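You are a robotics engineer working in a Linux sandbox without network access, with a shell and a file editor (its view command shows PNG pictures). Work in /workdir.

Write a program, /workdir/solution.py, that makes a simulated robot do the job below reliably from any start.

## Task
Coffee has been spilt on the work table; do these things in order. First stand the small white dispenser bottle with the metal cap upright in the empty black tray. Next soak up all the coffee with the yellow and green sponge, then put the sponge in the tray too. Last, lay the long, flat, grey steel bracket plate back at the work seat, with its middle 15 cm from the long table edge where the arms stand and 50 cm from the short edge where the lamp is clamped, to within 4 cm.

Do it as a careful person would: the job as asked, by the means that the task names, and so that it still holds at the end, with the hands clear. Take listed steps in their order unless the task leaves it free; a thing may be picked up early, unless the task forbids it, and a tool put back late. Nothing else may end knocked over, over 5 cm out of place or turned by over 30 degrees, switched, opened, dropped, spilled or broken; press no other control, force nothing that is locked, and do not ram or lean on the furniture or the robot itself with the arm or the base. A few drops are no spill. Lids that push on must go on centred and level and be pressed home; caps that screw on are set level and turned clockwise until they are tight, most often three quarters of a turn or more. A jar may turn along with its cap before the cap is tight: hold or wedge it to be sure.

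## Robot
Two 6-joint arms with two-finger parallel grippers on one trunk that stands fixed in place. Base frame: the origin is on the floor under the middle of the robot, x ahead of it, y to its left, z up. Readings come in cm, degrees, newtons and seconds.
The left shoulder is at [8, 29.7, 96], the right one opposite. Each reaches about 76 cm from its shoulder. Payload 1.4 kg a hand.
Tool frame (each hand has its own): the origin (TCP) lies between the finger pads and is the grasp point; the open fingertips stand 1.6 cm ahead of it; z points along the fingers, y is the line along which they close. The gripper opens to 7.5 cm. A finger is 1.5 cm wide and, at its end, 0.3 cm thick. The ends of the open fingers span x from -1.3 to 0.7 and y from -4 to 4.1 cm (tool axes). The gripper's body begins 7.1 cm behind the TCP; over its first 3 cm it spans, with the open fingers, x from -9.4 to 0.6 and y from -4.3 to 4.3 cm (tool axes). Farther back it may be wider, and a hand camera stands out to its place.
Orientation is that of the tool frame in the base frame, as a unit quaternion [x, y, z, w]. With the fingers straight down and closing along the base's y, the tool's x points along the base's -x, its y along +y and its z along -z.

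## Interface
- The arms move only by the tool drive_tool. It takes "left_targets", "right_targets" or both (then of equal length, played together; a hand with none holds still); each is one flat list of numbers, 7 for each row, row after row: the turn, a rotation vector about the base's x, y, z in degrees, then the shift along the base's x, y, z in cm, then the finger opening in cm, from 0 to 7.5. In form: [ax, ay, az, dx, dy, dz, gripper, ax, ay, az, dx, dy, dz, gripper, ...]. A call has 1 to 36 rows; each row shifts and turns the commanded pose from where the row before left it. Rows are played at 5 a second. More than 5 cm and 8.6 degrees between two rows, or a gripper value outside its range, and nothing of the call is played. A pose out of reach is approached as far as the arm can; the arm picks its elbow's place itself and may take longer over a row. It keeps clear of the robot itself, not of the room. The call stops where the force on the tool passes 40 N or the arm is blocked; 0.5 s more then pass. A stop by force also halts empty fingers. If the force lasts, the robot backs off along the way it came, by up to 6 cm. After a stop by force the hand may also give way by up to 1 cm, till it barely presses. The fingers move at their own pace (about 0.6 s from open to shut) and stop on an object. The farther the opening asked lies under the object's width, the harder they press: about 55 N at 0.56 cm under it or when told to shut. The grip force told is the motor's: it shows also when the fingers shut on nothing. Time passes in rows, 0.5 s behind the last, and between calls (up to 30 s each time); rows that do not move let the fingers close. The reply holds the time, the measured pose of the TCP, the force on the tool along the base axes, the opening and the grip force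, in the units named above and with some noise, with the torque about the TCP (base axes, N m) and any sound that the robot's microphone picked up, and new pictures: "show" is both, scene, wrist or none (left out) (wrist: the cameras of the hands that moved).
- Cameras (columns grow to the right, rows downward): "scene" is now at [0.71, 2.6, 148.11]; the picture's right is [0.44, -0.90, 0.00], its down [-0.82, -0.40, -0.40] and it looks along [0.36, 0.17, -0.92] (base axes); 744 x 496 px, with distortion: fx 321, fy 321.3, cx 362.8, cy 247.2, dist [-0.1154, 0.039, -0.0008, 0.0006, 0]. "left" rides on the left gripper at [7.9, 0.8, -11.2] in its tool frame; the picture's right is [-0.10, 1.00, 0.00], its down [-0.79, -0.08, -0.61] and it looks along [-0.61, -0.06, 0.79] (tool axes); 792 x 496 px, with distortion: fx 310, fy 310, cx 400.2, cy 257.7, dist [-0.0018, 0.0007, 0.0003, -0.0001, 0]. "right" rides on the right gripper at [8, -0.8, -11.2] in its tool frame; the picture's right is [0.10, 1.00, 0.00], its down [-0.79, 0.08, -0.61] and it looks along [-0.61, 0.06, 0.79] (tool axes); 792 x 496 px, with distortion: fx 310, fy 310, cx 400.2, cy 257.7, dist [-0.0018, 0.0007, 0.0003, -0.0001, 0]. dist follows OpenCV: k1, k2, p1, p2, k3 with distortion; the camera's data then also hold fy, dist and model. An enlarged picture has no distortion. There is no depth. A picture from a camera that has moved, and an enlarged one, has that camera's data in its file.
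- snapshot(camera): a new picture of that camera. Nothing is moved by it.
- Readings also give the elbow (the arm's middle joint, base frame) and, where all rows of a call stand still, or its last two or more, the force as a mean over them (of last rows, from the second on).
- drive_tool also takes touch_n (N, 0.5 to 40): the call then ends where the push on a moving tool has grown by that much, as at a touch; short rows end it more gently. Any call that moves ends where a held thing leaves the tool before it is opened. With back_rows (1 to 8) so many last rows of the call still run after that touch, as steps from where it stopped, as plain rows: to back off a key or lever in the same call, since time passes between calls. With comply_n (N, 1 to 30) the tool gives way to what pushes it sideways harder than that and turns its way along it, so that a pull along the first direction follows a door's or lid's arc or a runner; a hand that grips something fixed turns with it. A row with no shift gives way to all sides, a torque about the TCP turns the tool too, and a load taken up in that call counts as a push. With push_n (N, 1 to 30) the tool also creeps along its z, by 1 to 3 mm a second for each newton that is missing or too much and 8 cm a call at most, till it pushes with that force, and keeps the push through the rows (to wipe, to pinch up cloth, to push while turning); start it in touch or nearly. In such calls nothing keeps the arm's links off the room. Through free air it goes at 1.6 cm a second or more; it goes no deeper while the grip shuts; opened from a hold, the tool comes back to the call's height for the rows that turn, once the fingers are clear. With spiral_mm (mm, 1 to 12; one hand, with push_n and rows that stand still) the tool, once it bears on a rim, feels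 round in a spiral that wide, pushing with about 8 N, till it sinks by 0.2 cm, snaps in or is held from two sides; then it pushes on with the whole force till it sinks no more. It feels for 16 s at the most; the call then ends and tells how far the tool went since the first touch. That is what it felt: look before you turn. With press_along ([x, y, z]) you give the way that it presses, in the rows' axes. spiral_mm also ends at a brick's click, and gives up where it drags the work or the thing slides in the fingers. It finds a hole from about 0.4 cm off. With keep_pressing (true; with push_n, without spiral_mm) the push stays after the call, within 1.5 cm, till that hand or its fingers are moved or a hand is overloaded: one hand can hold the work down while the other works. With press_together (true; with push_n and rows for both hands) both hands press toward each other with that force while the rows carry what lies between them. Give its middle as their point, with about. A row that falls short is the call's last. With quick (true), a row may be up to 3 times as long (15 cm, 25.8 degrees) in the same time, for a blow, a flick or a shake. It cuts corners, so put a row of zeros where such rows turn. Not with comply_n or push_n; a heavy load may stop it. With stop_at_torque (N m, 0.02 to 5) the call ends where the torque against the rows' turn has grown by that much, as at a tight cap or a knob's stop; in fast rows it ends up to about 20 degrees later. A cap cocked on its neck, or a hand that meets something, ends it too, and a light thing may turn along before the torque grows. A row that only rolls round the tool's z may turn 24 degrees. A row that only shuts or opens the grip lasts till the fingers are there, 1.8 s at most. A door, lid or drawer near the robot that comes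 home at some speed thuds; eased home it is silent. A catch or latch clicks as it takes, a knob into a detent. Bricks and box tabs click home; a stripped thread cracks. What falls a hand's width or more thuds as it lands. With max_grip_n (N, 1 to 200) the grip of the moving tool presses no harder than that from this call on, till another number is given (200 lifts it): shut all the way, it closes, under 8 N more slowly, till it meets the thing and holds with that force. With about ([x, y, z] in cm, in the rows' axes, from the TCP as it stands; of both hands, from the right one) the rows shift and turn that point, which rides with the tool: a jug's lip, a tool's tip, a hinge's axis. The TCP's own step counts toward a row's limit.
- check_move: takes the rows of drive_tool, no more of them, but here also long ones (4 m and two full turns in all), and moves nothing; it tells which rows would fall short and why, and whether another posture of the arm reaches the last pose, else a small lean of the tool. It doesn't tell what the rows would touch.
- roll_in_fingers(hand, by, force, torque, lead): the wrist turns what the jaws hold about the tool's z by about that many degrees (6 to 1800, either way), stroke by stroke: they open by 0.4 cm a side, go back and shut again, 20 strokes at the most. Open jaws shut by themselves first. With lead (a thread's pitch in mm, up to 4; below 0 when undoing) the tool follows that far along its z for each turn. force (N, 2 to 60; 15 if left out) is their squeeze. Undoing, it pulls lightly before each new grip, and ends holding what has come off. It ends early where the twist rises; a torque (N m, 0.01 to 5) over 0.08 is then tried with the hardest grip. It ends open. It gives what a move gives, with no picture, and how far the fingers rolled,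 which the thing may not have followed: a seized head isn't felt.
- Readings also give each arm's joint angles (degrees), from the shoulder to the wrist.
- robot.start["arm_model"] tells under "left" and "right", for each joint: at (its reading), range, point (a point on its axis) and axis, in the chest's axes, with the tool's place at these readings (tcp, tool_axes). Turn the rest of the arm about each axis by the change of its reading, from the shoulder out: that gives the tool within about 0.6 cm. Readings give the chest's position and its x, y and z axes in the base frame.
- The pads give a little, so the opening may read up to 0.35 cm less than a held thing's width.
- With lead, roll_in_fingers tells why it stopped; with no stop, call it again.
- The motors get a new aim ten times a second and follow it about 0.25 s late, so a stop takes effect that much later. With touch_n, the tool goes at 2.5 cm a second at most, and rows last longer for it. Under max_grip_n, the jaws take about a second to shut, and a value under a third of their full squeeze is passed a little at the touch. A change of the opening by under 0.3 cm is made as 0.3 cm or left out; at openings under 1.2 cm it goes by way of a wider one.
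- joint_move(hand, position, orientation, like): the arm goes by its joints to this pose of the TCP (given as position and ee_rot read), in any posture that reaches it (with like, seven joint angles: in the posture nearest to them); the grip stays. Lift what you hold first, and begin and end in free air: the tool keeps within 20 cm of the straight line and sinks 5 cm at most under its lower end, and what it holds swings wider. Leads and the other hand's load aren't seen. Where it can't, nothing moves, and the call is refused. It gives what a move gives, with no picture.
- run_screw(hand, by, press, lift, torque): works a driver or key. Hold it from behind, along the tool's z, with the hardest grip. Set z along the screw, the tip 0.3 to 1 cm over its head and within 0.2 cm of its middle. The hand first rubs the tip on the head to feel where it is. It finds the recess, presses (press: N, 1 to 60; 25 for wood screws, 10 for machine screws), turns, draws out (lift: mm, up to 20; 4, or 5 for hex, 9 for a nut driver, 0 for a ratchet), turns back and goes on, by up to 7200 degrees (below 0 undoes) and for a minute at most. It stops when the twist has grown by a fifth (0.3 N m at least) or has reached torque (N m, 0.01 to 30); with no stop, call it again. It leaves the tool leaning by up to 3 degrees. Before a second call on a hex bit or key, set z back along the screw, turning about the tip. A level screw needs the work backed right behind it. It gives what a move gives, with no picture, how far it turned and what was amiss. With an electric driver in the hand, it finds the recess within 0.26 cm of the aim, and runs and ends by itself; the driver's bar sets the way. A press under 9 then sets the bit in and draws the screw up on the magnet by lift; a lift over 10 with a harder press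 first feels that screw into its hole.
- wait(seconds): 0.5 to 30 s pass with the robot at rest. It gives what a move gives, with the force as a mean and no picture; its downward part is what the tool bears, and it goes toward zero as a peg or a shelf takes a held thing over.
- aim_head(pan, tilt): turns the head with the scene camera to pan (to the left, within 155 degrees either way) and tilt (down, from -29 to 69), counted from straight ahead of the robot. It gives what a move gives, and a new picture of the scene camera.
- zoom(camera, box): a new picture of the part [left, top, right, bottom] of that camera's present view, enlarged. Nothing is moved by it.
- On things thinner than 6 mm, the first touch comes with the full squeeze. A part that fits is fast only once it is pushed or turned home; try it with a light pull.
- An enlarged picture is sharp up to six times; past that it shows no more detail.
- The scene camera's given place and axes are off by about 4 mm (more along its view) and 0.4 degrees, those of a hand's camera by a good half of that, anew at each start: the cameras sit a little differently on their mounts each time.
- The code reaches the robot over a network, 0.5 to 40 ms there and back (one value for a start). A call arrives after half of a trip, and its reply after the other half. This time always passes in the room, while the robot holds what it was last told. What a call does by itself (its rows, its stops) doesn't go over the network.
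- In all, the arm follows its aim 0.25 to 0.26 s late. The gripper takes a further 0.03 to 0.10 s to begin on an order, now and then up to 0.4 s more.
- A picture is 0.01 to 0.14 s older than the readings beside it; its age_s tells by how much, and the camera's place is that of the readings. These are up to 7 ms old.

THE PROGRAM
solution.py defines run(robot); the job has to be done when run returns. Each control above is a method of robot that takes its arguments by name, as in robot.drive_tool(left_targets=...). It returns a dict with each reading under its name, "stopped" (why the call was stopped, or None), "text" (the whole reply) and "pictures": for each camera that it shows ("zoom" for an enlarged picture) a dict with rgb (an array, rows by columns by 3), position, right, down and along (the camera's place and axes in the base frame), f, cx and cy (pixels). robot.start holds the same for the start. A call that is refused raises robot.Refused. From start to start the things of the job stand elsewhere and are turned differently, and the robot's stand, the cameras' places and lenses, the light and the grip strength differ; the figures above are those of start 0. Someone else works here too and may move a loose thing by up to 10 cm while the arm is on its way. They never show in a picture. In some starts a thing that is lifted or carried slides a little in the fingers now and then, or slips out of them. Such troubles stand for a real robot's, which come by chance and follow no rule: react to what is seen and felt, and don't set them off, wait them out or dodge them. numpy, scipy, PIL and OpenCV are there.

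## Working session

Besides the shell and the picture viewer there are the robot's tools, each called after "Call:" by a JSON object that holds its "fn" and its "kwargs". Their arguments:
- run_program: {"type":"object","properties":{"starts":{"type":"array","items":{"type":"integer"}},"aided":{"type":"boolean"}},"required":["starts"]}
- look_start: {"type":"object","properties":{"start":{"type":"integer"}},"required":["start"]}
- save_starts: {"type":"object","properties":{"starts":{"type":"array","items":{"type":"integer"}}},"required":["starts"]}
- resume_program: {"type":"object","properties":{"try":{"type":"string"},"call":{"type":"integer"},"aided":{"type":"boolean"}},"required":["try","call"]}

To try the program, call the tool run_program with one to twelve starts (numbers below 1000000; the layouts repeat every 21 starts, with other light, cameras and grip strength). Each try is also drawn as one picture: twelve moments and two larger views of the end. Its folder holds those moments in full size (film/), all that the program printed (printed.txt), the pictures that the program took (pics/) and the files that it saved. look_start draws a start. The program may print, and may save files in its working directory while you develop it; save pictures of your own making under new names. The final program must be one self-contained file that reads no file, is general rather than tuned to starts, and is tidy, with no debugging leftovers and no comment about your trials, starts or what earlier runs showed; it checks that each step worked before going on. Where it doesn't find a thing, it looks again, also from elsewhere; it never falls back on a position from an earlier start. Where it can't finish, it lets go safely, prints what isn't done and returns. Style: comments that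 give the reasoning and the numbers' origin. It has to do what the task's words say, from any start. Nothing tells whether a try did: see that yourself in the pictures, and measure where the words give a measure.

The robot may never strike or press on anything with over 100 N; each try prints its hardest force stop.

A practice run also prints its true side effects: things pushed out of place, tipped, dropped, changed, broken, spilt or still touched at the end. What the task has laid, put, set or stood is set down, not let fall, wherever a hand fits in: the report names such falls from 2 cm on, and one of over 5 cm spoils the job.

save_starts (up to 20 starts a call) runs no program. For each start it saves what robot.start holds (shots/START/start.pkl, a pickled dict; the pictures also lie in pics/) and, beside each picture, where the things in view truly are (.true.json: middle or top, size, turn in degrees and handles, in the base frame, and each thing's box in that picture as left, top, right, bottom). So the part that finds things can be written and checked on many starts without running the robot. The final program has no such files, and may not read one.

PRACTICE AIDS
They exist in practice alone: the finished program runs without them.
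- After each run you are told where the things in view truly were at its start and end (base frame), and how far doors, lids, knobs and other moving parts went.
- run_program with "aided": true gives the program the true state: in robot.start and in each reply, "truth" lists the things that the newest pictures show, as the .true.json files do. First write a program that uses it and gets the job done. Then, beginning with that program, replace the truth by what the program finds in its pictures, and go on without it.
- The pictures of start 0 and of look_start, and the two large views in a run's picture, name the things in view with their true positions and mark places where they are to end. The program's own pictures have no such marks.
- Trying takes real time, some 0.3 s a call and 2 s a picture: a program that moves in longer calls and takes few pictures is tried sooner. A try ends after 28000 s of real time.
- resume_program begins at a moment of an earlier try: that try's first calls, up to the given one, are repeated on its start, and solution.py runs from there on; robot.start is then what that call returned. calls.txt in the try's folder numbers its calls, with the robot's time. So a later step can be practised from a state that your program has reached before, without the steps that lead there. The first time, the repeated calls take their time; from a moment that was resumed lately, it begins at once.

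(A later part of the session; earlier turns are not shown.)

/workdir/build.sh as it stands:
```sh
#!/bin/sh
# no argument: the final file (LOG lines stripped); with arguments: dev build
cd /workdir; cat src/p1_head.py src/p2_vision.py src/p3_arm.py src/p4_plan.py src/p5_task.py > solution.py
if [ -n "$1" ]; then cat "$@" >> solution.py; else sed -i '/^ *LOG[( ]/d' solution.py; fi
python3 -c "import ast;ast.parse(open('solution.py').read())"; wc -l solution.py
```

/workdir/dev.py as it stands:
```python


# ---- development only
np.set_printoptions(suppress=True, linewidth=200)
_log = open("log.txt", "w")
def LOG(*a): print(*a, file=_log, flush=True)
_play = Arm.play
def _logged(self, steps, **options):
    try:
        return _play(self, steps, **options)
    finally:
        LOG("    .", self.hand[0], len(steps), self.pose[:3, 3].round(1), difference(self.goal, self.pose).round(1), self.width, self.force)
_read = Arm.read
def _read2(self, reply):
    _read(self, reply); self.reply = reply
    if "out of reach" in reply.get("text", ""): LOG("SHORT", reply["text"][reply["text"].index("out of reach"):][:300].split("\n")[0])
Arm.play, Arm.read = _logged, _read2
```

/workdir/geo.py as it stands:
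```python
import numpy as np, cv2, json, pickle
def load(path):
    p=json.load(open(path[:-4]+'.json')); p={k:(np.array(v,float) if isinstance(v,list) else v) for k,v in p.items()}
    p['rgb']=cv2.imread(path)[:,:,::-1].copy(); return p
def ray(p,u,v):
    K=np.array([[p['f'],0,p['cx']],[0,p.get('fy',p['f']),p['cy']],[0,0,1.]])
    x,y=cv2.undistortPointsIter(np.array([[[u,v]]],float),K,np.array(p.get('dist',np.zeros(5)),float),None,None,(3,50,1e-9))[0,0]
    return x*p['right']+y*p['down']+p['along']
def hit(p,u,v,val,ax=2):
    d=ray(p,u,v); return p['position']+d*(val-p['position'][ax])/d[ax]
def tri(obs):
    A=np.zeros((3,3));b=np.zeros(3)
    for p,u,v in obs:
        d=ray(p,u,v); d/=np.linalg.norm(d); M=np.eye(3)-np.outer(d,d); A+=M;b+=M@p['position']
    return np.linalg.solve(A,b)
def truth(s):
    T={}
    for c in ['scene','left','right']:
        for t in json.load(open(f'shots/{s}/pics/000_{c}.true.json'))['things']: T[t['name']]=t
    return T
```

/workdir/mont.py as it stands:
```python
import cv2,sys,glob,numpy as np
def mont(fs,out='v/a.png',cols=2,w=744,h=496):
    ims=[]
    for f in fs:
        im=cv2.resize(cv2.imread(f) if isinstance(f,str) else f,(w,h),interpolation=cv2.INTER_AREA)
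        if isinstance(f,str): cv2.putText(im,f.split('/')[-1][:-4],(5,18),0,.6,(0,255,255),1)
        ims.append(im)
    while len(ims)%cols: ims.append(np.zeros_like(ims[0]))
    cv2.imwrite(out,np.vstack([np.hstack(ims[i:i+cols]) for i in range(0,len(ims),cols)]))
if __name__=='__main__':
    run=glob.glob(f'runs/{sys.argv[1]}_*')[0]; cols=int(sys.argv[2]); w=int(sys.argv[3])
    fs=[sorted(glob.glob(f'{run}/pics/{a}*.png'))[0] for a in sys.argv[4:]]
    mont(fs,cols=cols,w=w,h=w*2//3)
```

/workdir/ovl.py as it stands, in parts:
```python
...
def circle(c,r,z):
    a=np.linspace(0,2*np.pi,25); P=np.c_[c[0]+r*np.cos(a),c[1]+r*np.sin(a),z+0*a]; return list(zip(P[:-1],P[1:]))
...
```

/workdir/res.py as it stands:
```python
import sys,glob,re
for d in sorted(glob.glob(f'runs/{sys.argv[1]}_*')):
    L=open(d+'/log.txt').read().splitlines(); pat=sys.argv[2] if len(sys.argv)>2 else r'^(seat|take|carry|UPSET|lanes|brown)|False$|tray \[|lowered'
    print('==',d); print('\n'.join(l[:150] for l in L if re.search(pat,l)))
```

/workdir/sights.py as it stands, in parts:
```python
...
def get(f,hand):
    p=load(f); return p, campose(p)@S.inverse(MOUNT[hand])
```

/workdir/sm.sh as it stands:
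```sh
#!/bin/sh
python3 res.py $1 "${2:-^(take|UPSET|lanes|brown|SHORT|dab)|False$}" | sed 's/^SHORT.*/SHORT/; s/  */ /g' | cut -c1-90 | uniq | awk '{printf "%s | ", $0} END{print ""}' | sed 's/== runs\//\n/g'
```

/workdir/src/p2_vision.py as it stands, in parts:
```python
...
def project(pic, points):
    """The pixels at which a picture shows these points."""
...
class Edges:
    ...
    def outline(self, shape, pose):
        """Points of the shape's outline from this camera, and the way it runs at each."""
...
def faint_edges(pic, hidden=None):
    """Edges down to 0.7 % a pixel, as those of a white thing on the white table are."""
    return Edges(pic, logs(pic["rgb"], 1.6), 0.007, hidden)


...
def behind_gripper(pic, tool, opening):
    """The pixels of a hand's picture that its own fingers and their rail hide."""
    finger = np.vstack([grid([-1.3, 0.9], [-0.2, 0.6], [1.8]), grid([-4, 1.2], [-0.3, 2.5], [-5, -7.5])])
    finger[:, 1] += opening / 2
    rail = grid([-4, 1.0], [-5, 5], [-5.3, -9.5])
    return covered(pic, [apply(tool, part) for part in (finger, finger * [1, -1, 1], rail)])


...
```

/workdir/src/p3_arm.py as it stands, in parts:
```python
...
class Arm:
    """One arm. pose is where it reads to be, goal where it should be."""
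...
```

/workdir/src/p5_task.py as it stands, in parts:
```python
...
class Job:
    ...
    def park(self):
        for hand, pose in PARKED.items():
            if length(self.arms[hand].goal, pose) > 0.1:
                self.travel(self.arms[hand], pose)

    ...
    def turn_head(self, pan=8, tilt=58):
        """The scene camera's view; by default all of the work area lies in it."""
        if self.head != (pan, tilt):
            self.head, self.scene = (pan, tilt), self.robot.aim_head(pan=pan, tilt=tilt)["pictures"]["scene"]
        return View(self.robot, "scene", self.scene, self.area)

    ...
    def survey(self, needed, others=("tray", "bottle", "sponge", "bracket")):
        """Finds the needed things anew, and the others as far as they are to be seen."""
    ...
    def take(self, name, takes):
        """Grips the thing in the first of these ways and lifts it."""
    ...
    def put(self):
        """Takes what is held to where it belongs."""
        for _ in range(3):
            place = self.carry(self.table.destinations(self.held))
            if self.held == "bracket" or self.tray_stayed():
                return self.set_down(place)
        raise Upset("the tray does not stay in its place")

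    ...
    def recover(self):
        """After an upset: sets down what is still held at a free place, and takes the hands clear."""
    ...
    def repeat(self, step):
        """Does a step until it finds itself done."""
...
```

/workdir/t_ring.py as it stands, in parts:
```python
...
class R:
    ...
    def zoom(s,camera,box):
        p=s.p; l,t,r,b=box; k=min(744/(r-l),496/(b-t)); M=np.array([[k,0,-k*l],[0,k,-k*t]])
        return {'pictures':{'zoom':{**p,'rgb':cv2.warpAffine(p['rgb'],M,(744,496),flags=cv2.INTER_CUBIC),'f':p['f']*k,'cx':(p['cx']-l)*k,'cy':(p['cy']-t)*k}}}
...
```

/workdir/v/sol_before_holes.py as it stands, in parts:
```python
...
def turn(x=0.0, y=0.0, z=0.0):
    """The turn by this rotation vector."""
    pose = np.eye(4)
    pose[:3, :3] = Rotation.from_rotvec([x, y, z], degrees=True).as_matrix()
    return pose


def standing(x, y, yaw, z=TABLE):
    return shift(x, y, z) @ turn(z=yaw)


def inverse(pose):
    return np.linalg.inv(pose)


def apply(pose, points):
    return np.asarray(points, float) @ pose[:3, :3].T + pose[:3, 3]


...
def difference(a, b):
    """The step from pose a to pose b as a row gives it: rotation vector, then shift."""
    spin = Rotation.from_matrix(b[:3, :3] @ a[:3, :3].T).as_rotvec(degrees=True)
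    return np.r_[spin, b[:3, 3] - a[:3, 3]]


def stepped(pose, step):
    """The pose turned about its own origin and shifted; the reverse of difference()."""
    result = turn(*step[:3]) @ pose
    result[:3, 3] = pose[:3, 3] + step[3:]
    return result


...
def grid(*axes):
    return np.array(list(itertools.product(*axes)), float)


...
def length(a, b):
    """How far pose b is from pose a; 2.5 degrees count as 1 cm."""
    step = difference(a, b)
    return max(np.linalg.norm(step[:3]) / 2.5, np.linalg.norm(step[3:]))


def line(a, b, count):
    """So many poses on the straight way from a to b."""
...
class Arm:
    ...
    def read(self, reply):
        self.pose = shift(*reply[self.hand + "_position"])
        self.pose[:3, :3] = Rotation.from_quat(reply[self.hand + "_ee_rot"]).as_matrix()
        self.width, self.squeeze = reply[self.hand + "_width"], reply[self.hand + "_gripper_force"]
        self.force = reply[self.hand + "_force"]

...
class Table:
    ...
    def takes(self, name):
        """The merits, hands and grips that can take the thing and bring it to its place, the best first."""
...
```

View /workdir/runs/022_start179/film.png

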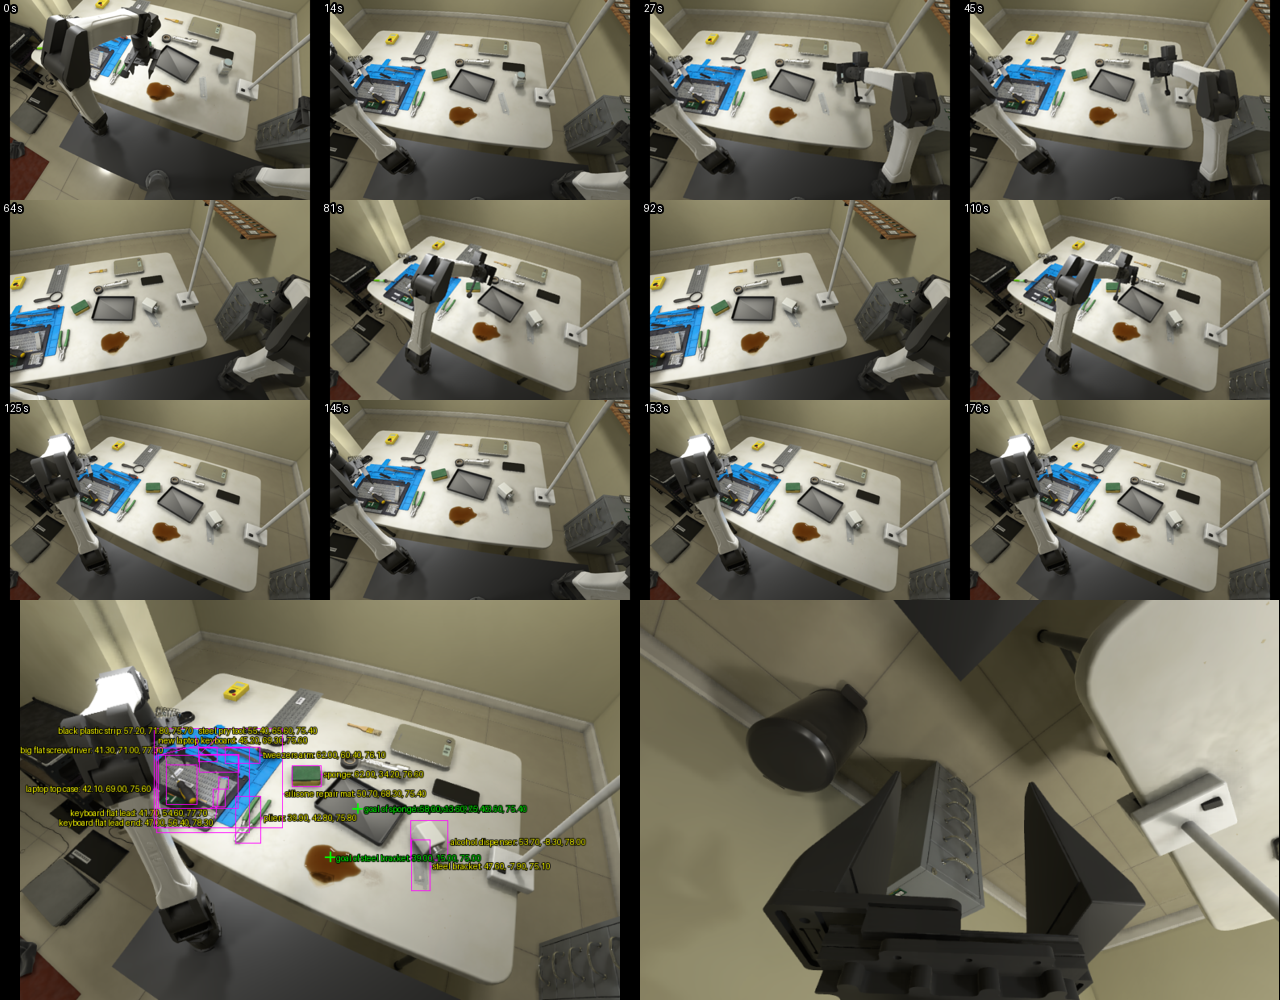

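```bash
cd /workdir && ./sm.sh 022; grep -n "" runs/022_start188/log.txt | grep -B22 -A8 "lost its hold" | grep -v "fit " | cut -c1-130; sed -n '38,48p' runs/022_start179/calls.txt | cut -c1-260
```

```text
022_start168 | take bottle left 50 |  sight -0.02 False | UPSET the bottle is no longer where it was | take bottle right 50 |  sight None False | UPSET the bottle is no longer where it was | take bottle right 50 | UPSET the bottle is no longer where it was | take bottle right 30 | take sponge left 30 | lanes 25 1.0 -90 | brown 0 [] | take bracket left 30 | 
022_start169 | take bottle left 45 | take sponge left 30 | lanes 23 1.0 -105 | brown 0 [] | take bracket left 10 | 
022_start171 | take bottle right 30 | take sponge left 0 | lanes 24 0.999 -60 | brown 0 [] | take bracket left 10 | 
022_start173 | take bottle right 40 | take sponge left 40 | lanes 20 0.981 -105 | brown 18 [[20.3, 14.7], [20.4, 15.0], [20.7, 14.8]] | dab [23.6 16.5] -120 [5. 0.] | brown 0 [] | take bracket right 0 | UPSET the bracket is no longer where it was | take bracket left 0 | 
022_start175 | take bottle right 25 | take sponge left 35 | lanes 19 0.955 60 | brown 85 [[28.0, 0.6], [28.7, 0.7], [29.2, 1.8], [30.8, 3.9]] | dab [28.4 3.2] 60 [-2.5 4.3] | dab [30.2 6.8] 120 [0.9 4.9] | brown 0 [] | take bracket right 0 | 
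022_start177 | take bottle left 45 | take sponge left 30 | lanes 20 0.996 135 | brown 0 [] | SHORT | take bracket left 0 | 
022_start178 | take bottle right 60 |  sight -0.26 False | UPSET the bottle is no longer where it was | take bottle right 40 | take sponge left 20 | lanes 24 1.0 -105 | brown 0 [] | take bracket left 30 | UPSET the bracket is not in the fingers | take bracket left 30 | 
022_start179 | take bottle right 45 | UPSET the right hand has lost its hold | take bottle left 45 |  sight -0.13 False | UPSET the bottle is no longer where it was | take bottle left 45 |  sight -0.11 False | UPSET the bottle is no longer where it was | take bottle left 45 |  sight -0.11 False | UPSET the bottle is no longer where it was | 
022_start180 | take bottle right 55 | take sponge left 35 | lanes 27 1.0 75 | brown 0 [] | take bracket left 0 | 
022_start182 | take bottle right 55 |  sight None False | take sponge left 35 | lanes 27 1.0 -90 | brown 1 [[33.6, 5.9]] | dab [32.6 4.9] -135 [-3.8 3.2] | brown 0 [] | take bracket right 0 |  sight -0.13 False | UPSET the bracket is no longer where it was | take bracket right 20 | 
022_start186 | take bottle left 35 | take sponge left 10 | lanes 21 0.847 165 | brown 10 [[37.8, 15.6], [37.9, 15.6], [38.1, 15.4], [38.1, 15.9]] | dab [34. 16.2] -165 [-2.5 -4.3] | brown 0 [] | take bracket left 0 | 
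022_start188 | take bottle left 60 |  sight None False | UPSET the bottle is no longer where it was | take bottle left 60 |  sight None False | take sponge left 30 | lanes 25 1.0 90 | brown 0 [] | take bracket right 35 | UPSET the right hand has lost its hold |  sight None False | take bracket left 20 | 
475:  sight 0.13 [ 3.   0.2 -3.   1.1  1.   0.6]
476:  off 9.0 0.07
477:    . r 6 [ 32.8 -14.   80.8] [-0.4  0.1  0.  -0.3 -0.3 -0.1] 6.2 [-2.1, -3.2, 1.3]
478:  sight 0.11 [ 0.2  0.1  0.1 -0.1  0.1 -0.1]
479:  off 4.4 0.19
480:    . r 4 [ 34.2 -12.7  78.3] [-0.3  0.1  0.1 -0.2 -0.2 -0. ] 6.2 [-2.7, -1.8, 2.1]
481:    . r 1 [ 34.5 -12.5  78.3] [-0.1  0.1 -0.1  0.   0.  -0.1] 6.2 [-2.1, -1.4, 3.1]
482:  sight 0.11 [ 0.1  0.1 -0.2 -0.1 -0.  -0.2]
483:  off 1.4 0.06
484:    . r 1 [ 34.5 -12.4  78. ] [ 0.1  0.1 -0.2  0.1  0.1  0.1] 6.2 [-1.7, -1.6, 2.2]
485:    . r 1 [ 34.9 -12.3  77.8] [ 0.6 -0.7 -0.1  0.4  0.2  0.3] 6.2 [-0.6, 0.7, -0.3]
486:    . r 1 [ 34.4 -12.4  77.4] [ 0.1 -0.1 -0.1 -0.   0.   0.3] 6.2 [1.2, 0.7, 0.7]
487:    . r 1 [ 34.3 -12.6  77.1] [-0.2  0.1  0.2 -0.1 -0.1  0.3] 6.2 [-3.8, -1.0, 4.6]
488:    . r 1 [ 34.3 -12.6  77. ] [-0.1  0.2  0.  -0.1 -0.1  0.7] 6.2 [-5.5, -3.3, 11.0]
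489:  at [ 0.25 -0.07 -0.21  0.66  0.61  0.02]
490:    . r 3 [ 34.5 -12.4  77.1] [ 0.1 -0.3  0.2  0.   0.1  0.7] 3.59 [-4.4, -1.9, 7.6]
491:  bias [0.7 0.8]
492:    . r 8 [ 33.9 -12.7  80.8] [-0.8  1.4  0.1 -0.5 -0.3 -0.5] 3.59 [3.2, 1.6, -3.2]
493:    . r 2 [ 34.2 -12.6  81.1] [-0.4  0.6  0.  -0.2 -0.1 -0.1] 3.59 [0.6, 0.4, -2.0]
494:  sight None [-0.   0.3  0.5  0.  -0.1  0. ]
495:carry bracket [38.6 19.9 75. ] -130
496:    . r 3 [34.9 -9.4 81.9] [ 0.4 -0.8  0.2  0.2 -0.1  0.7] 3.7 [-3.9, -3.6, 0.0]
497:UPSET the right hand has lost its hold
498:    . r 3 [35.  -9.4 81.9] [ 0.4 -0.7  0.3  0.2 -0.   0.7] 3.59 [-3.4, -2.0, 0.2]
499:    . r 3 [34.8 -9.5 82.7] [-0.   0.   0.3  0.  -0.2 -0. ] 3.59 [0.9, -0.4, -3.5]
500:  sight None [  1.7 -11.1 179.4  -0.6   0.5   1.2]
501:carry bracket [ 35.6 -10.1  75. ] -120
502:    . r 3 [34.9 -9.8 82.8] [ 0.4 -0.3 -0.  -0.   0.1  0.1] 3.59 [-0.4, 1.2, -2.3]
503:    . r 3 [ 35.2 -10.3  83.2] [ 0.6 -0.4 -0.3  0.2  0.1  0.4] 3.59 [0.7, 1.3, -0.7]
504:    . r 3 [ 35.3 -10.9  83. ] [ 0.5 -0.6 -0.4  0.1  0.1  0.3] 3.59 [-3.7, -0.5, 0.5]
505:  sight None False
38 40.8 s drive_tool
39 42.1 s drive_tool
40 43.1 s zoom
41 45.2 s drive_tool
42 46.3 s drive_tool
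43 47.4 s drive_tool
44 49.5 s drive_tool
45 50.6 s drive_tool
46 53.1 s drive_tool
47 54.5 s drive_tool
48 58.0 s drive_tool
```

```bash
cd /workdir && grep -n "" runs/022_start188/log.txt | sed -n '505,545p' | grep -v "fit " | cut -c1-130; echo; grep -n "" runs/022_start168/log.txt | sed -n '/take bottle/,/take sponge/p' | grep -v "fit .* scene\| \. \|found [tsb][rp]" | cut -c1-130 | head -40; echo;  grep -n "" runs/022_start178/log.txt | grep -B14 -A3 "not in the fingers" | cut -c1-130
```

```text
505:  sight None False
506:    . r 2 [ 36.  -10.3  83. ] [ 0.6 -0.7 -0.1  0.3  0.   0.3] 3.59 [-3.0, -2.1, -0.7]
507:    . r 1 [ 35.9 -10.3  82.7] [ 0.3 -0.1 -0.1  0.1 -0.   0.4] 3.59 [-5.4, -2.3, 0.2]
508:    . r 1 [ 35.8 -10.2  82.4] [ 0.2  0.2 -0.  -0.   0.1  0.4] 3.59 [-3.0, -2.8, 0.5]
509:    . r 1 [ 35.8 -10.2  82. ] [-0.2  0.3  0.1  0.   0.1  0.5] 3.59 [-0.3, 0.5, 2.1]
510:    . r 1 [ 36.  -10.1  81.8] [ 0.1 -0.4  0.2  0.2  0.1  0.6] 3.59 [0.2, -0.7, 1.3]
511:    . r 1 [ 35.7 -10.3  81.2] [-0.1  0.1  0.1 -0.1 -0.   0.5] 3.59 [-2.1, -0.4, 1.9]
512:    . r 1 [ 35.8 -10.3  80.9] [ 0.   0.  -0.   0.1 -0.   0.6] 3.59 [0.0, 0.5, 1.9]
513:    . r 1 [ 35.8 -10.4  80.5] [-0.1 -0.  -0.  -0.  -0.1  0.6] 3.59 [-0.4, -0.6, 2.8]
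514:    . r 1 [ 35.8 -10.3  80.1] [-0.1 -0.  -0.  -0.   0.   0.5] 3.59 [0.3, -0.7, 3.7]
515:    . r 1 [ 35.8 -10.3  79.6] [-0.1  0.1  0.1 -0.   0.   0.5] 3.59 [-0.2, -0.4, 1.7]
516:    . r 1 [ 35.8 -10.3  79.2] [-0.1  0.   0.2 -0.   0.   0.5] 3.59 [-0.9, 0.0, 2.9]
517:    . r 1 [ 35.8 -10.3  78.8] [ 0.4 -0.2 -0.3  0.  -0.   0.4] 3.59 [1.7, 0.5, 1.7]
518:    . r 1 [ 35.5 -10.3  78.2] [-0.3  0.4  0.1 -0.3 -0.   0.2] 3.59 [-2.7, -1.9, 1.6]
519:    . r 1 [ 35.9 -10.3  78. ] [ 0.2 -0.2 -0.1  0.1  0.   0.4] 3.59 [2.6, 1.7, 0.3]
520:    . r 1 [ 35.8 -10.3  77.6] [-0.   0.2 -0.1  0.  -0.   0.5] 3.59 [0.7, 1.1, 1.0]
521:    . r 1 [ 35.9 -10.3  77.3] [-0.1 -0.3  0.2  0.1 -0.   0.5] 3.59 [-3.3, -1.3, 3.2]
522:    . r 1 [ 36.  -10.2  77.1] [ 0.2 -0.7  0.2  0.2  0.1  0.7] 3.59 [-0.4, 0.1, 3.5]
523:    . r 1 [ 36.  -10.2  77. ] [ 0.4 -0.5 -0.1  0.2  0.1  1.1] 3.59 [-4.2, -2.0, 6.3]
524:  lowered 73.49 0.6 [-4.2, -2.0, 6.3]
525:    . r 1 [ 36.  -10.2  77.1] [ 0.4 -0.5 -0.1  0.2  0.1  0.6] 3.59 [0.0, 0.2, 0.4]
526:    . r 3 [35.2 -9.9 77.2] [ 1.4  1.6  0.8 -0.6  0.4  0.7] 6.16 [-1.4, -0.7, 3.1]
527:    . r 10 [ 32.6 -15.1  84.2] [-0.6  1.4 -0.3 -0.4 -0.1 -0.1] 6.18 [0.8, 1.4, -2.4]
528:    . r 1 [ 32.6 -15.1  84.2] [-0.6  1.4 -0.3 -0.4 -0.1 -0.1] 6.18 [0.8, 1.5, -1.6]
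529:    . r 12 [ 29.6 -45.2  92.6] [ 0.7  0.  -0.2 -0.2  0.2  0.3] 6.18 [-4.5, 4.7, -2.0]
530:    . r 4 [ 19.6 -46.1  95.3] [ 0.6 -0.3 -0.1  0.1 -0.   0.3] 6.18 [5.6, -3.7, 1.5]
531:found bracket [ 35.7 -10.   75.4] -117
533:found tray [60.7 13.9 74.7] 2
535:found bottle [64.6 14.4 75.8] 75
537:found sponge [55.5 14.  75.5] 165
538:take bracket left 20
539:    . l 23 [36.4 -6.8 86.4] [ 1.7 -1.4  0.4 -0.6  0.6  1.2] 6.2 [-7.3, 9.5, -0.9]
540:    . l 1 [36.4 -6.8 86.5] [ 1.7 -1.4  0.4 -0.6  0.5  1.3] 6.2 [-4.9, 5.5, -0.6]
541:    . l 3 [36.6 -7.3 85.2] [ 0.5  0.3 -0.6 -0.4 -0.  -0. ] 6.2 [-6.5, 6.1, -1.4]
542:  sight 0.05 [ 0.7 -0.8  1.4  1.2 -0.1  0.2]
543:  off 9.0 1.55
544:    . l 5 [37.1 -8.9 80.8] [-0.3  0.8 -0.9 -0.2 -0.  -0.1] 6.2 [-6.8, 8.0, 0.5]
545:    . l 1 [37.6 -9.2 81.1] [-0.3 -0.5  0.2  0.3 -0.3  0.1] 6.2 [4.6, -5.5, 1.1]

19:take bottle left 50
23:  fit bottle left 0.35
24:  sight -0.02 False
25:UPSET the bottle is no longer where it was
29:found bottle [ 56.2 -14.   75.4] 9
35:take bottle right 50
40:  fit bottle right 0.67
41:  sight -0.18 [0.8 6.8 2.2 0.4 1.6 0.7]
42:  off 9.0 1.66
45:  fit bottle right 0.67
46:  sight -0.21 [-1.   1.  -6.9  0.6 -0.4 -0.5]
47:  off 5.8 -0.55
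50:  fit bottle right 0.69
51:  sight -0.17 [-0.9  0.8 -4.8 -0.2 -0.1 -0. ]
52:  off 5.8 -0.11
54:  fit bottle right 0.67
55:  sight -0.17 [ 0.5 -0.   5.4  0.2  0.   0. ]
56:  off 4.4 0.05
61:  fit bottle right 0.56
62:  sight None False
63:UPSET the bottle is no longer where it was
72:found bottle [ 56.1 -14.   75.5] 9
78:take bottle right 50
84:  fit bottle right 0.66
85:  sight -0.19 [1.8 5.6 5.2 0.8 1.6 0.6]
86:  off 9.0 1.4
89:  fit bottle right 0.69
90:  sight -0.2 [ 0.2  0.3 -7.6 -0.3 -0.3 -0.1]
91:UPSET the bottle is no longer where it was
98:found bottle [ 56.2 -14.   75.4] 10
104:take bottle right 30
109:  fit bottle right 0.69
110:  sight -0.18 [ 0.7  2.3 -3.1  0.6  1.3  0.6]
111:  off 9.0 1.32
114:  fit bottle right 0.73
115:  sight -0.19 [ 0.8 -0.5  3.9  0.1  0.2 -0.2]
116:  off 7.4 0.11
124:  fit bottle right 0.72
125:  sight None [-0.5  0.3 -4.7 -0.1 -0.3  0.2]
126:  off 6.0 -0.26

519:    . l 4 [ 34.3 -14.6  78.2] [ 0.7 -0.2  0.2 -0.2  0.4 -0.3] 6.19 [-4.9, 6.2, 1.5]
520:    . l 1 [ 34.5 -15.2  78.6] [-0.2 -0.2 -0.   0.1 -0.2  0.1] 6.19 [-2.8, 4.5, 0.3]
521:    . l 1 [ 34.6 -15.1  78.6] [-0.4 -0.3 -0.   0.1 -0.2  0.2] 6.19 [1.3, -3.2, 0.8]
522:    . l 1 [ 34.5 -15.   78.5] [-0.1 -0.2 -0.1  0.1 -0.1  0. ] 6.19 [0.9, -1.6, -0.1]
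523:  sight -0.17 [-0.1 -0.  -0.  -0.   0.  -0. ]
524:  off 1.3 0.02
525:    . l 1 [ 34.4 -15.   78.3] [-0.  -0.  -0.1 -0.  -0.   0.2] 6.19 [0.3, -1.1, 1.6]
526:    . l 1 [ 34.4 -14.8  77.7] [ 0.3  0.2 -0.  -0.1  0.1  0. ] 6.19 [-3.8, 5.2, 2.7]
527:    . l 1 [ 34.3 -14.9  77.4] [ 0.2  0.4 -0.1 -0.1  0.1  0.1] 6.19 [-2.8, 2.9, 1.6]
528:    . l 1 [ 34.3 -14.9  77.4] [ 0.2  0.3 -0.1 -0.1  0.1  0.5] 6.19 [-3.6, 5.5, 4.0]
529:    . l 1 [ 34.4 -14.9  77.4] [ 0.3  0.1  0.2 -0.1  0.1  0.9] 6.19 [-5.4, 5.8, 6.9]
530:  at [-0.39 -0.12 -0.25  0.52 -0.53  0.  ]
531:    . l 3 [ 35.1 -15.6  77.6] [-1.4 -1.3  0.5  0.6 -0.7  1.1] 0.0 [-2.8, 3.0, 4.6]
532:  bias [-0.3 -0.6]
533:UPSET the bracket is not in the fingers
534:    . l 3 [ 35.1 -15.6  77.6] [-1.4 -1.3  0.5  0.6 -0.7  1.1] 0.0 [-2.5, 3.6, 3.3]
535:    . l 10 [ 32.  -12.2  84.2] [ 0.1  0.2  0.1  0.3 -0.1 -0.9] 0.0 [4.1, -4.9, -0.5]
536:    . l 25 [35.  60.4 94.4] [ 0.1 -0.3 -0.2  0.3 -0.3 -0.6] 6.21 [-5.2, -6.2, -2.9]
```

```bash
cd /workdir && cat t_bot.py | head -40; python3 - <<'EOF'
import glob,json
from mont import mont
fs=[f for f in sorted(glob.glob('runs/022_start168/pics/*_zoom.json'),key=lambda f:int(f.split('/')[-1].split('_')[0])) if json.load(open(f))['position'][2]<100]
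fs=[f[:-5]+'.png' for f in fs]
print(fs[:12])
mont([fs[1],fs[2],fs[5],fs[9]],cols=2,w=700,h=440)
EOF
```

```text
import glob,re,sys,pickle
from geo import *
exec(''.join(open(f'src/{f}.py').read() for f in ('p1_head','p2_vision')))
LOG=lambda *a:None
def overviews(d):
    """scene zooms that show the whole work area"""
    out=[]
    for f in sorted(glob.glob(d+'/pics/*_zoom.png'),key=lambda f:int(re.findall(r'(\d+)_zoom',f)[0])):
        j=json.load(open(f[:-4]+'.json'))
        if j['position'][2]>140 and j['f']<900: out.append(f)
    return out
if __name__=='__main__':
    ims=[]
    for d,c in (('runs/019_start146',(54.5,10.1)),('runs/016_start53',None),('runs/017_start116',(53.5,7)),('runs/016_start52',None),('runs/019_start137',(56.3,5.5))):
        fs=overviews(d); p0=load(fs[0]); fs=[f for f in fs if np.allclose(load(f)['along'],p0['along'],atol=1e-3)]
        p=load(fs[-1] if '137' not in d else fs[2])
        if c is None: c=[float(x) for x in re.findall(r'found bottle \[(.*)\]',open(d+'/log.txt').read())[-1].split()[:2]]
        uv=project(p,[[*c,80]])[0].astype(int); im=p['rgb'][max(uv[1]-70,0):uv[1]+70,uv[0]-70:uv[0]+70,::-1]
        top=TopView(p,(c[0]-12,c[0]+12,c[1]-12,c[1]+12),0.25,TABLE+9.2)
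        blue=top.colour[...,1:].min(-1)-top.colour[...,0]
        ims.append(np.vstack([cv2.resize(im,(280,280),interpolation=cv2.INTER_CUBIC),cv2.resize(cv2.applyColorMap(np.uint8(np.clip(blue[::-1,::-1]/0.2,0,1)*255),cv2.COLORMAP_INFERNO),(280,280)),cv2.resize(cv2.applyColorMap(np.uint8(np.clip(top.light[::-1,::-1]/1.5+0.9,0,1)*255),cv2.COLORMAP_INFERNO),(280,280))]))
    cv2.imwrite('v/a.png',np.hstack(ims))
['runs/022_start168/pics/021_zoom.png', 'runs/022_start168/pics/034_zoom.png', 'runs/022_start168/pics/038_zoom.png', 'runs/022_start168/pics/041_zoom.png', 'runs/022_start168/pics/043_zoom.png', 'runs/022_start168/pics/049_zoom.png', 'runs/022_start168/pics/070_zoom.png', 'runs/022_start168/pics/073_zoom.png', 'runs/022_start168/pics/090_zoom.png', 'runs/022_start168/pics/093_zoom.png', 'runs/022_start168/pics/102_zoom.png', 'runs/022_start168/pics/107_zoom.png']
```

View /workdir/v/a.png

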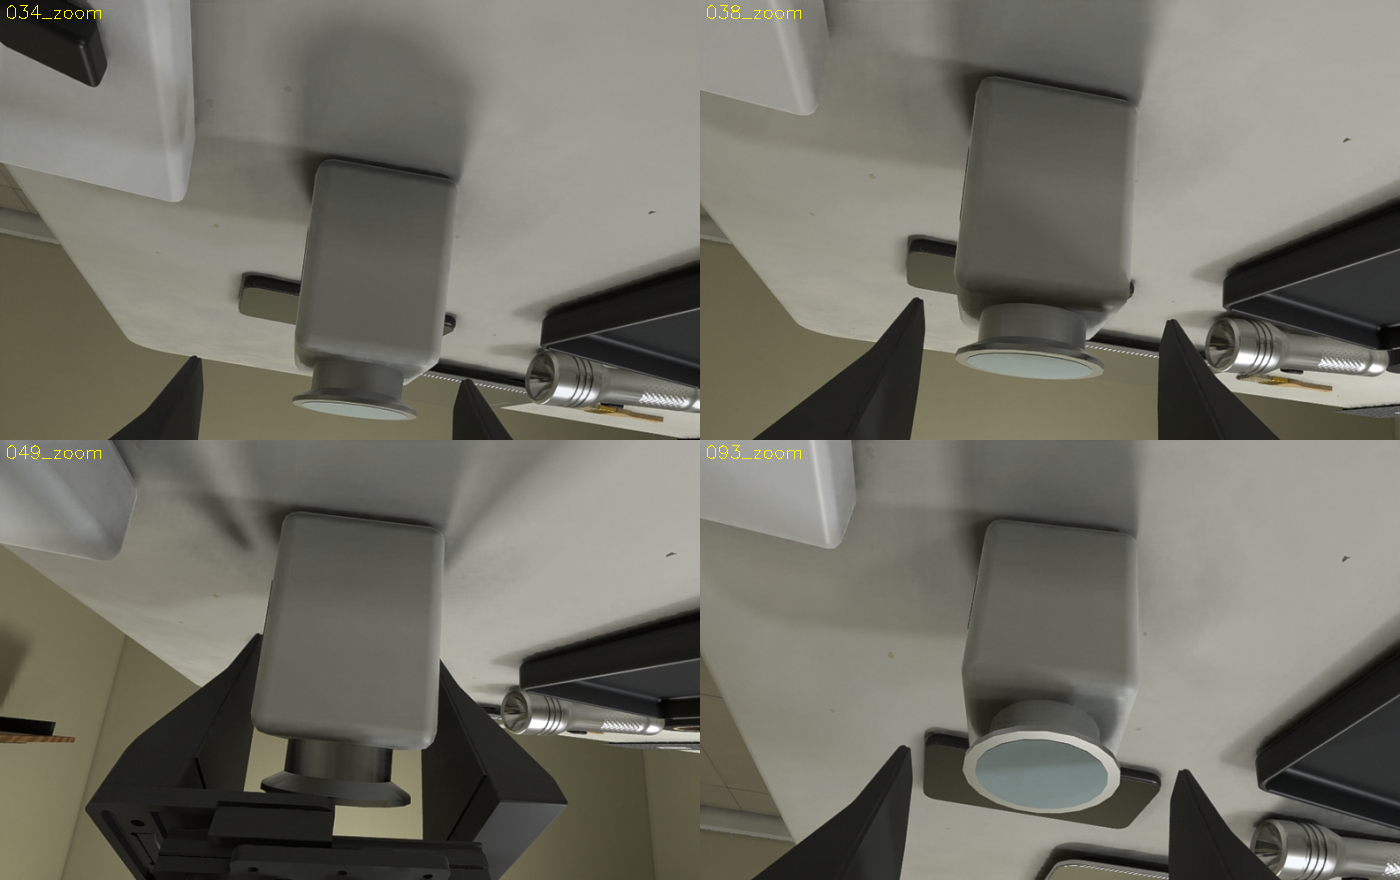

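```bash
cd /workdir && cat > t_b2.py <<'EOF'
from sights import *
import cv2,sys
from mont import mont
S.LOG=lambda *a:None
d='runs/022_start168/pics/'
ims=[]; g=S.standing(56.6,-12.4,9,75.6)
for n in ('034','038','049','093'):
    p,tool=get(d+n+'_zoom.png','right'); p['position']=p['position']+0.18*tool[:3,1]
    E=S.faint_edges(p,S.behind_gripper(p,tool,7.5)); st=np.arange(-2.5,2.51,.25)
    P,q=E.fit(S.BOTTLE_SHAPE,[g@S.turn(z=b) for b in (-4,0,4)],S.grid(st,st,[-.6,0,.6]),np.array([3,3,4,1,1,.75]))
    print(n,round(q,2),S.difference(g,P).round(1))
    im=p['rgb'][:,:,::-1].copy(); im[E.distance.min(0)==0]=(0,255,255)
    for u,v in S.project(p,S.apply(P,E.outline(S.BOTTLE_SHAPE,P)[0])): cv2.circle(im,(int(u+.5),int(v+.5)),2,(0,0,255),-1)
    ims.append(im[40:,200:640])
mont(ims,cols=4,w=440,h=456)
EOF
python3 t_b2.py
```

```text
034 0.76 [ 1.5  1.  -1.8 -0.2 -0.4  0.6]
038 0.82 [ 2.4 -0.1 -1.8  0.1 -0.3  0.2]
049 0.7 [ 0.7  0.3 -4.7  0.3 -0.6  0.1]
093 0.73 [ 0.8  0.3 -1.7 -0.  -0.3  0.1]
```

View /workdir/v/a.png

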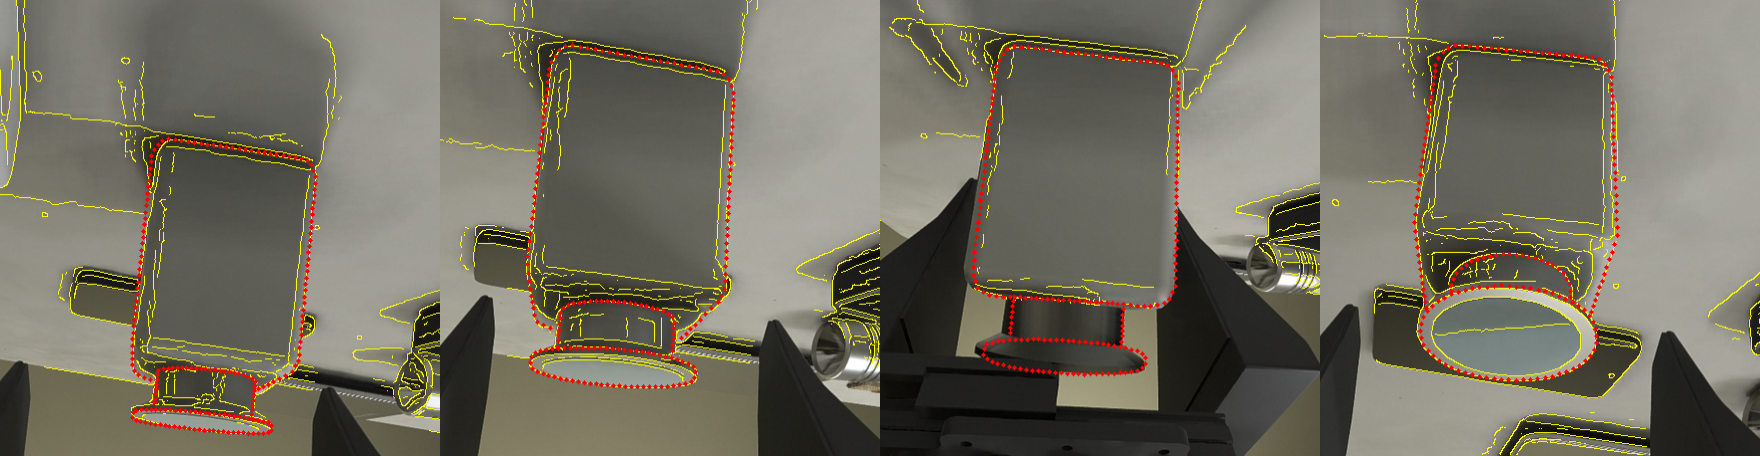

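```bash
cd /workdir && python3 - <<'EOF'
import glob,re
import numpy as np
acc={}
for d in sorted(glob.glob('runs/01[5679]_*')+glob.glob('runs/02[0-9]_*')):
    L=open(d+'/log.txt').read().splitlines(); k=0; held=False; cur=None
    for i,l in enumerate(L):
        if l.startswith('take'): k=0; held=False; cur=l.split()[1:]
        if l.startswith('  at'): held=True
        if l.startswith(('UPSET','found')) and not held: cur=None
        m=re.match(r'  fit (\w+) (left|right) ([\d.]+)',l)
        if m and L[i+1].startswith('  sight'):
            kind='held' if held else 'first' if k==0 else 'later'; k+=1
            acc.setdefault((m[1],kind),[]).append((float(m[3]),d[5:].replace('_start',':')+'/'+(cur[2] if cur else '')))
for k,v in acc.items():
    v.sort(); print(k,len(v),np.percentile([a for a,_ in v],[10,50]).round(2),[f'{a} {b}' for a,b in v if a<0.68][:26])
EOF
```

```text
('bottle', 'first') 67 [0.42 0.75] ['0.17 017:123/35', '0.27 022:179/45', '0.33 016:52/30', '0.33 017:116/45', '0.34 022:188/60', '0.35 022:168/50', '0.35 022:179/45', '0.47 022:179/45', '0.52 016:54/30', '0.63 019:146/50', '0.66 022:168/50', '0.67 022:168/50', '0.67 022:171/30']
('bottle', 'later') 189 [0.69 0.78] ['0.5 016:62/50', '0.55 021:157/60', '0.56 022:168/50', '0.57 016:62/50', '0.57 022:178/60', '0.59 017:117/55', '0.59 021:152/35', '0.62 022:188/60', '0.63 019:138/55', '0.63 022:182/55', '0.64 016:62/50', '0.64 017:104/60', '0.64 019:129/30', '0.65 015:5/40', '0.66 019:146/50', '0.66 019:146/50', '0.67 022:168/50', '0.67 022:168/50', '0.67 022:180/55']
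('bottle', 'held') 98 [0.43 0.72] ['0.27 020:155/45', '0.27 021:155/40', '0.29 022:188/60', '0.3 020:155/45', '0.35 022:182/55', '0.38 022:182/55', '0.41 022:188/60', '0.42 020:155/45', '0.42 020:155/45', '0.42 020:155/45', '0.43 020:155/45', '0.43 022:188/60', '0.45 020:155/45', '0.48 022:188/60', '0.49 019:138/55', '0.52 020:155/45', '0.53 020:155/45', '0.55 015:15/30', '0.56 015:5/40', '0.58 016:54/30', '0.58 022:182/55', '0.59 022:182/55', '0.6 017:104/60', '0.61 017:104/60', '0.62 016:56/50', '0.62 019:144/30']
('sponge', 'first') 55 [0.91 0.96] []
('sponge', 'later') 246 [0.79 0.96] ['0.58 016:48/30', '0.65 016:48/30', '0.67 016:48/40', '0.67 022:171/0']
```

```bash
cd /workdir && cat slip.py; cat geo.py; python3 - <<'EOF'
import json,glob
f=glob.glob('shots/0/pics/*scene.true.json')[0]; j=json.load(open(f))
for t in (j if isinstance(j,list) else j['things']):
    if t['name'] in ('alcohol dispenser','sponge','steel bracket'): print(t)
EOF
grep -h "fit bottle scene" runs/022_*/log.txt runs/021_*/log.txt | awk '{print $4}' | sort -n | uniq -c | awk '{printf "%s:%s ",$2,$1}'; echo;  grep -h "fit sponge scene" runs/022_*/log.txt | awk '{print $4}' | sort -n | uniq -c | awk '{printf "%s:%s ",$2,$1}'; echo; sed -n '66,86p' runs/022_start179/log.txt | grep fit | awk '{printf "%s %s %s, ",$2,$3,$4}'
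```

```text
# ---- development only: fault injection (opens the fingers for a moment in the middle of a carry)
_done = set(); _glide = Arm.glide
def _slipping(self, *path):
    key = self.hold
    if key not in _done and length(self.goal, path[-1]) > 8:
        _done.add(key); frac = np.random.default_rng(int(abs(self.first_pose[0, 3]) * 1000) + len(_done)).uniform(0.2, 0.9)
        _glide(self, line(self.goal, path[0], 11)[int(frac * 10)])
        LOG("INJECT", self.pose[:3, 3].round(1))
        d = difference(self.goal, path[0]); d = d / max(length(self.goal, path[0]), 1) * 0.8
        r = self.robot.drive_tool(**{self.hand + "_targets": [*map(float, d), min(self.width + (3.3 if key.narrow else 0.6), 7.5)] * 2})
        self.goal = stepped(self.goal, 2 * d)
    _glide(self, *path)
Arm.glide = _slipping
import numpy as np, cv2, json, pickle
def load(path):
    p=json.load(open(path[:-4]+'.json')); p={k:(np.array(v,float) if isinstance(v,list) else v) for k,v in p.items()}
    p['rgb']=cv2.imread(path)[:,:,::-1].copy(); return p
def ray(p,u,v):
    K=np.array([[p['f'],0,p['cx']],[0,p.get('fy',p['f']),p['cy']],[0,0,1.]])
    x,y=cv2.undistortPointsIter(np.array([[[u,v]]],float),K,np.array(p.get('dist',np.zeros(5)),float),None,None,(3,50,1e-9))[0,0]
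    return x*p['right']+y*p['down']+p['along']
def hit(p,u,v,val,ax=2):
    d=ray(p,u,v); return p['position']+d*(val-p['position'][ax])/d[ax]
def tri(obs):
    A=np.zeros((3,3));b=np.zeros(3)
    for p,u,v in obs:
        d=ray(p,u,v); d/=np.linalg.norm(d); M=np.eye(3)-np.outer(d,d); A+=M;b+=M@p['position']
    return np.linalg.solve(A,b)
def truth(s):
    T={}
    for c in ['scene','left','right']:
        for t in json.load(open(f'shots/{s}/pics/000_{c}.true.json'))['things']: T[t['name']]=t
    return T
{'name': 'alcohol dispenser', 'centre': [48.8, -15.7, 79.6], 'size': [5.6, 5.6, 9.2], 'yaw': 11.0, 'tilt': 0, 'foot_top_z': [75.0, 84.2], 'box': [498, 209, 536, 246]}
{'name': 'sponge', 'centre': [49.4, 39.6, 76.6], 'corners': [[53.9, 36.7, 76.7], [53.8, 42.7, 75.3], [44.9, 42.5, 75.3], [45.0, 36.5, 75.3]], 'top_z': 78.2, 'box': [310, 145, 339, 173]}
{'name': 'steel bracket', 'centre': [38.4, -9.6, 75.1], 'size': [4.0, 15.4, 0.3], 'yaw': -165.0, 'tilt': 0, 'foot_top_z': [75.0, 75.3], 'box': [444, 249, 506, 272]}
0.21:1 0.22:7 0.23:10 0.24:16 0.25:14 0.26:18 0.27:23 0.28:27 0.29:16 0.3:11 0.31:14 0.32:7 0.33:4 0.34:5 0.35:2 0.62:1 0.73:3 0.74:4 0.75:5 0.76:7 0.77:12 0.78:9 0.79:11 0.8:13 0.81:14 0.82:3 0.83:7 0.84:21 0.85:5 0.86:2 0.88:2 
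0.69:1 0.7:3 0.84:1 0.85:2 0.86:4 0.87:2 0.88:3 0.9:2 0.91:2 0.93:4 0.94:12 0.95:10 0.96:18 0.97:5 0.98:15 0.99:7 
bottle scene 0.21, bottle scene 0.27, bottle scene 0.31, bottle scene 0.26, tray scene 0.79, sponge scene 0.95, bottle scene 0.23, bottle scene 0.23, bottle scene 0.28, bottle scene 0.24, bottle scene 0.22, bottle scene 0.24, bottle scene 0.31, bottle scene 0.23, bottle left 0.67, 
```

```bash
cd /workdir && cat > drop.py <<'EOF'


# ---- development only: lets the thing go as it crosses the tray's rim, then stops
def run(robot):
    job = Job(robot); job.repeat(job.get_bearings)
    rng = np.random.default_rng(int(abs(job.arms["left"].first_pose[0, 3]) * 1000))
    name = DROP
    job.survey([name, "tray"]); job.take(name, job.table.takes(name))
    arm, tray = job.arm, job.table.things["tray"]
    at = rng.uniform(-2.8, 2.0)
    def inside(pose):
        p = apply(inverse(tray), (pose @ inverse(job.grip))[:3, 3]); return min(11.6 - abs(p[0]), 8.1 - abs(p[1]))
    glide = Arm.glide
    def slipping(self, *path):
        for k, end in enumerate(path):
            poses = line(self.goal, end, 60); hit = [p for p in poses if inside(p) > at - 0.8]
            if hit:
                glide(self, hit[0])
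                d = difference(self.goal, end); d = d / max(length(self.goal, end), 1) * 0.8
                LOG("INJECT", name, round(at, 1), self.pose[:3, 3].round(1))
                self.robot.drive_tool(**{self.hand + "_targets": [*map(float, d), min(self.width + (3.3 if self.hold.narrow else 0.6), 7.5)] * 2})
                self.goal = stepped(self.goal, 2 * d)
                return glide(self, *path[k:])
            glide(self, end)
    Arm.glide = slipping
    try:
        job.put()
    except Upset as e:
        LOG("UPSET", e); Arm.glide = glide
        last = arm.pose @ inverse(job.grip); LOG("last", last[:3, 3].round(1))
        job.recover()
    job.park()
    view = job.turn_head(); view.overview
    r = robot.zoom(camera="scene", box=[int(v) for v in (lambda uv: [*uv.min(0), *uv.max(0)])(project(view.pic, last[:3, 3] + grid([-14, 14], [-14, 14], [-4, 3])))])
    t = [t for t in r["truth"] if t["name"] in ("alcohol dispenser" if name == "bottle" else "sponge",)]
    print(name, round(at, 1), [{k: v for k, v in x.items() if k not in ("name", "box", "size")} for x in t])
    import pickle; pickle.dump((name, last, job.table.things, r["truth"], job.area), open("state.pkl", "wb"))
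    robot.wait(seconds=0.5)
EOF
echo 'DROP="bottle"' > v/k.py; ./build.sh dev.py drop.py v/k.py
```

```text
1487 solution.py
```

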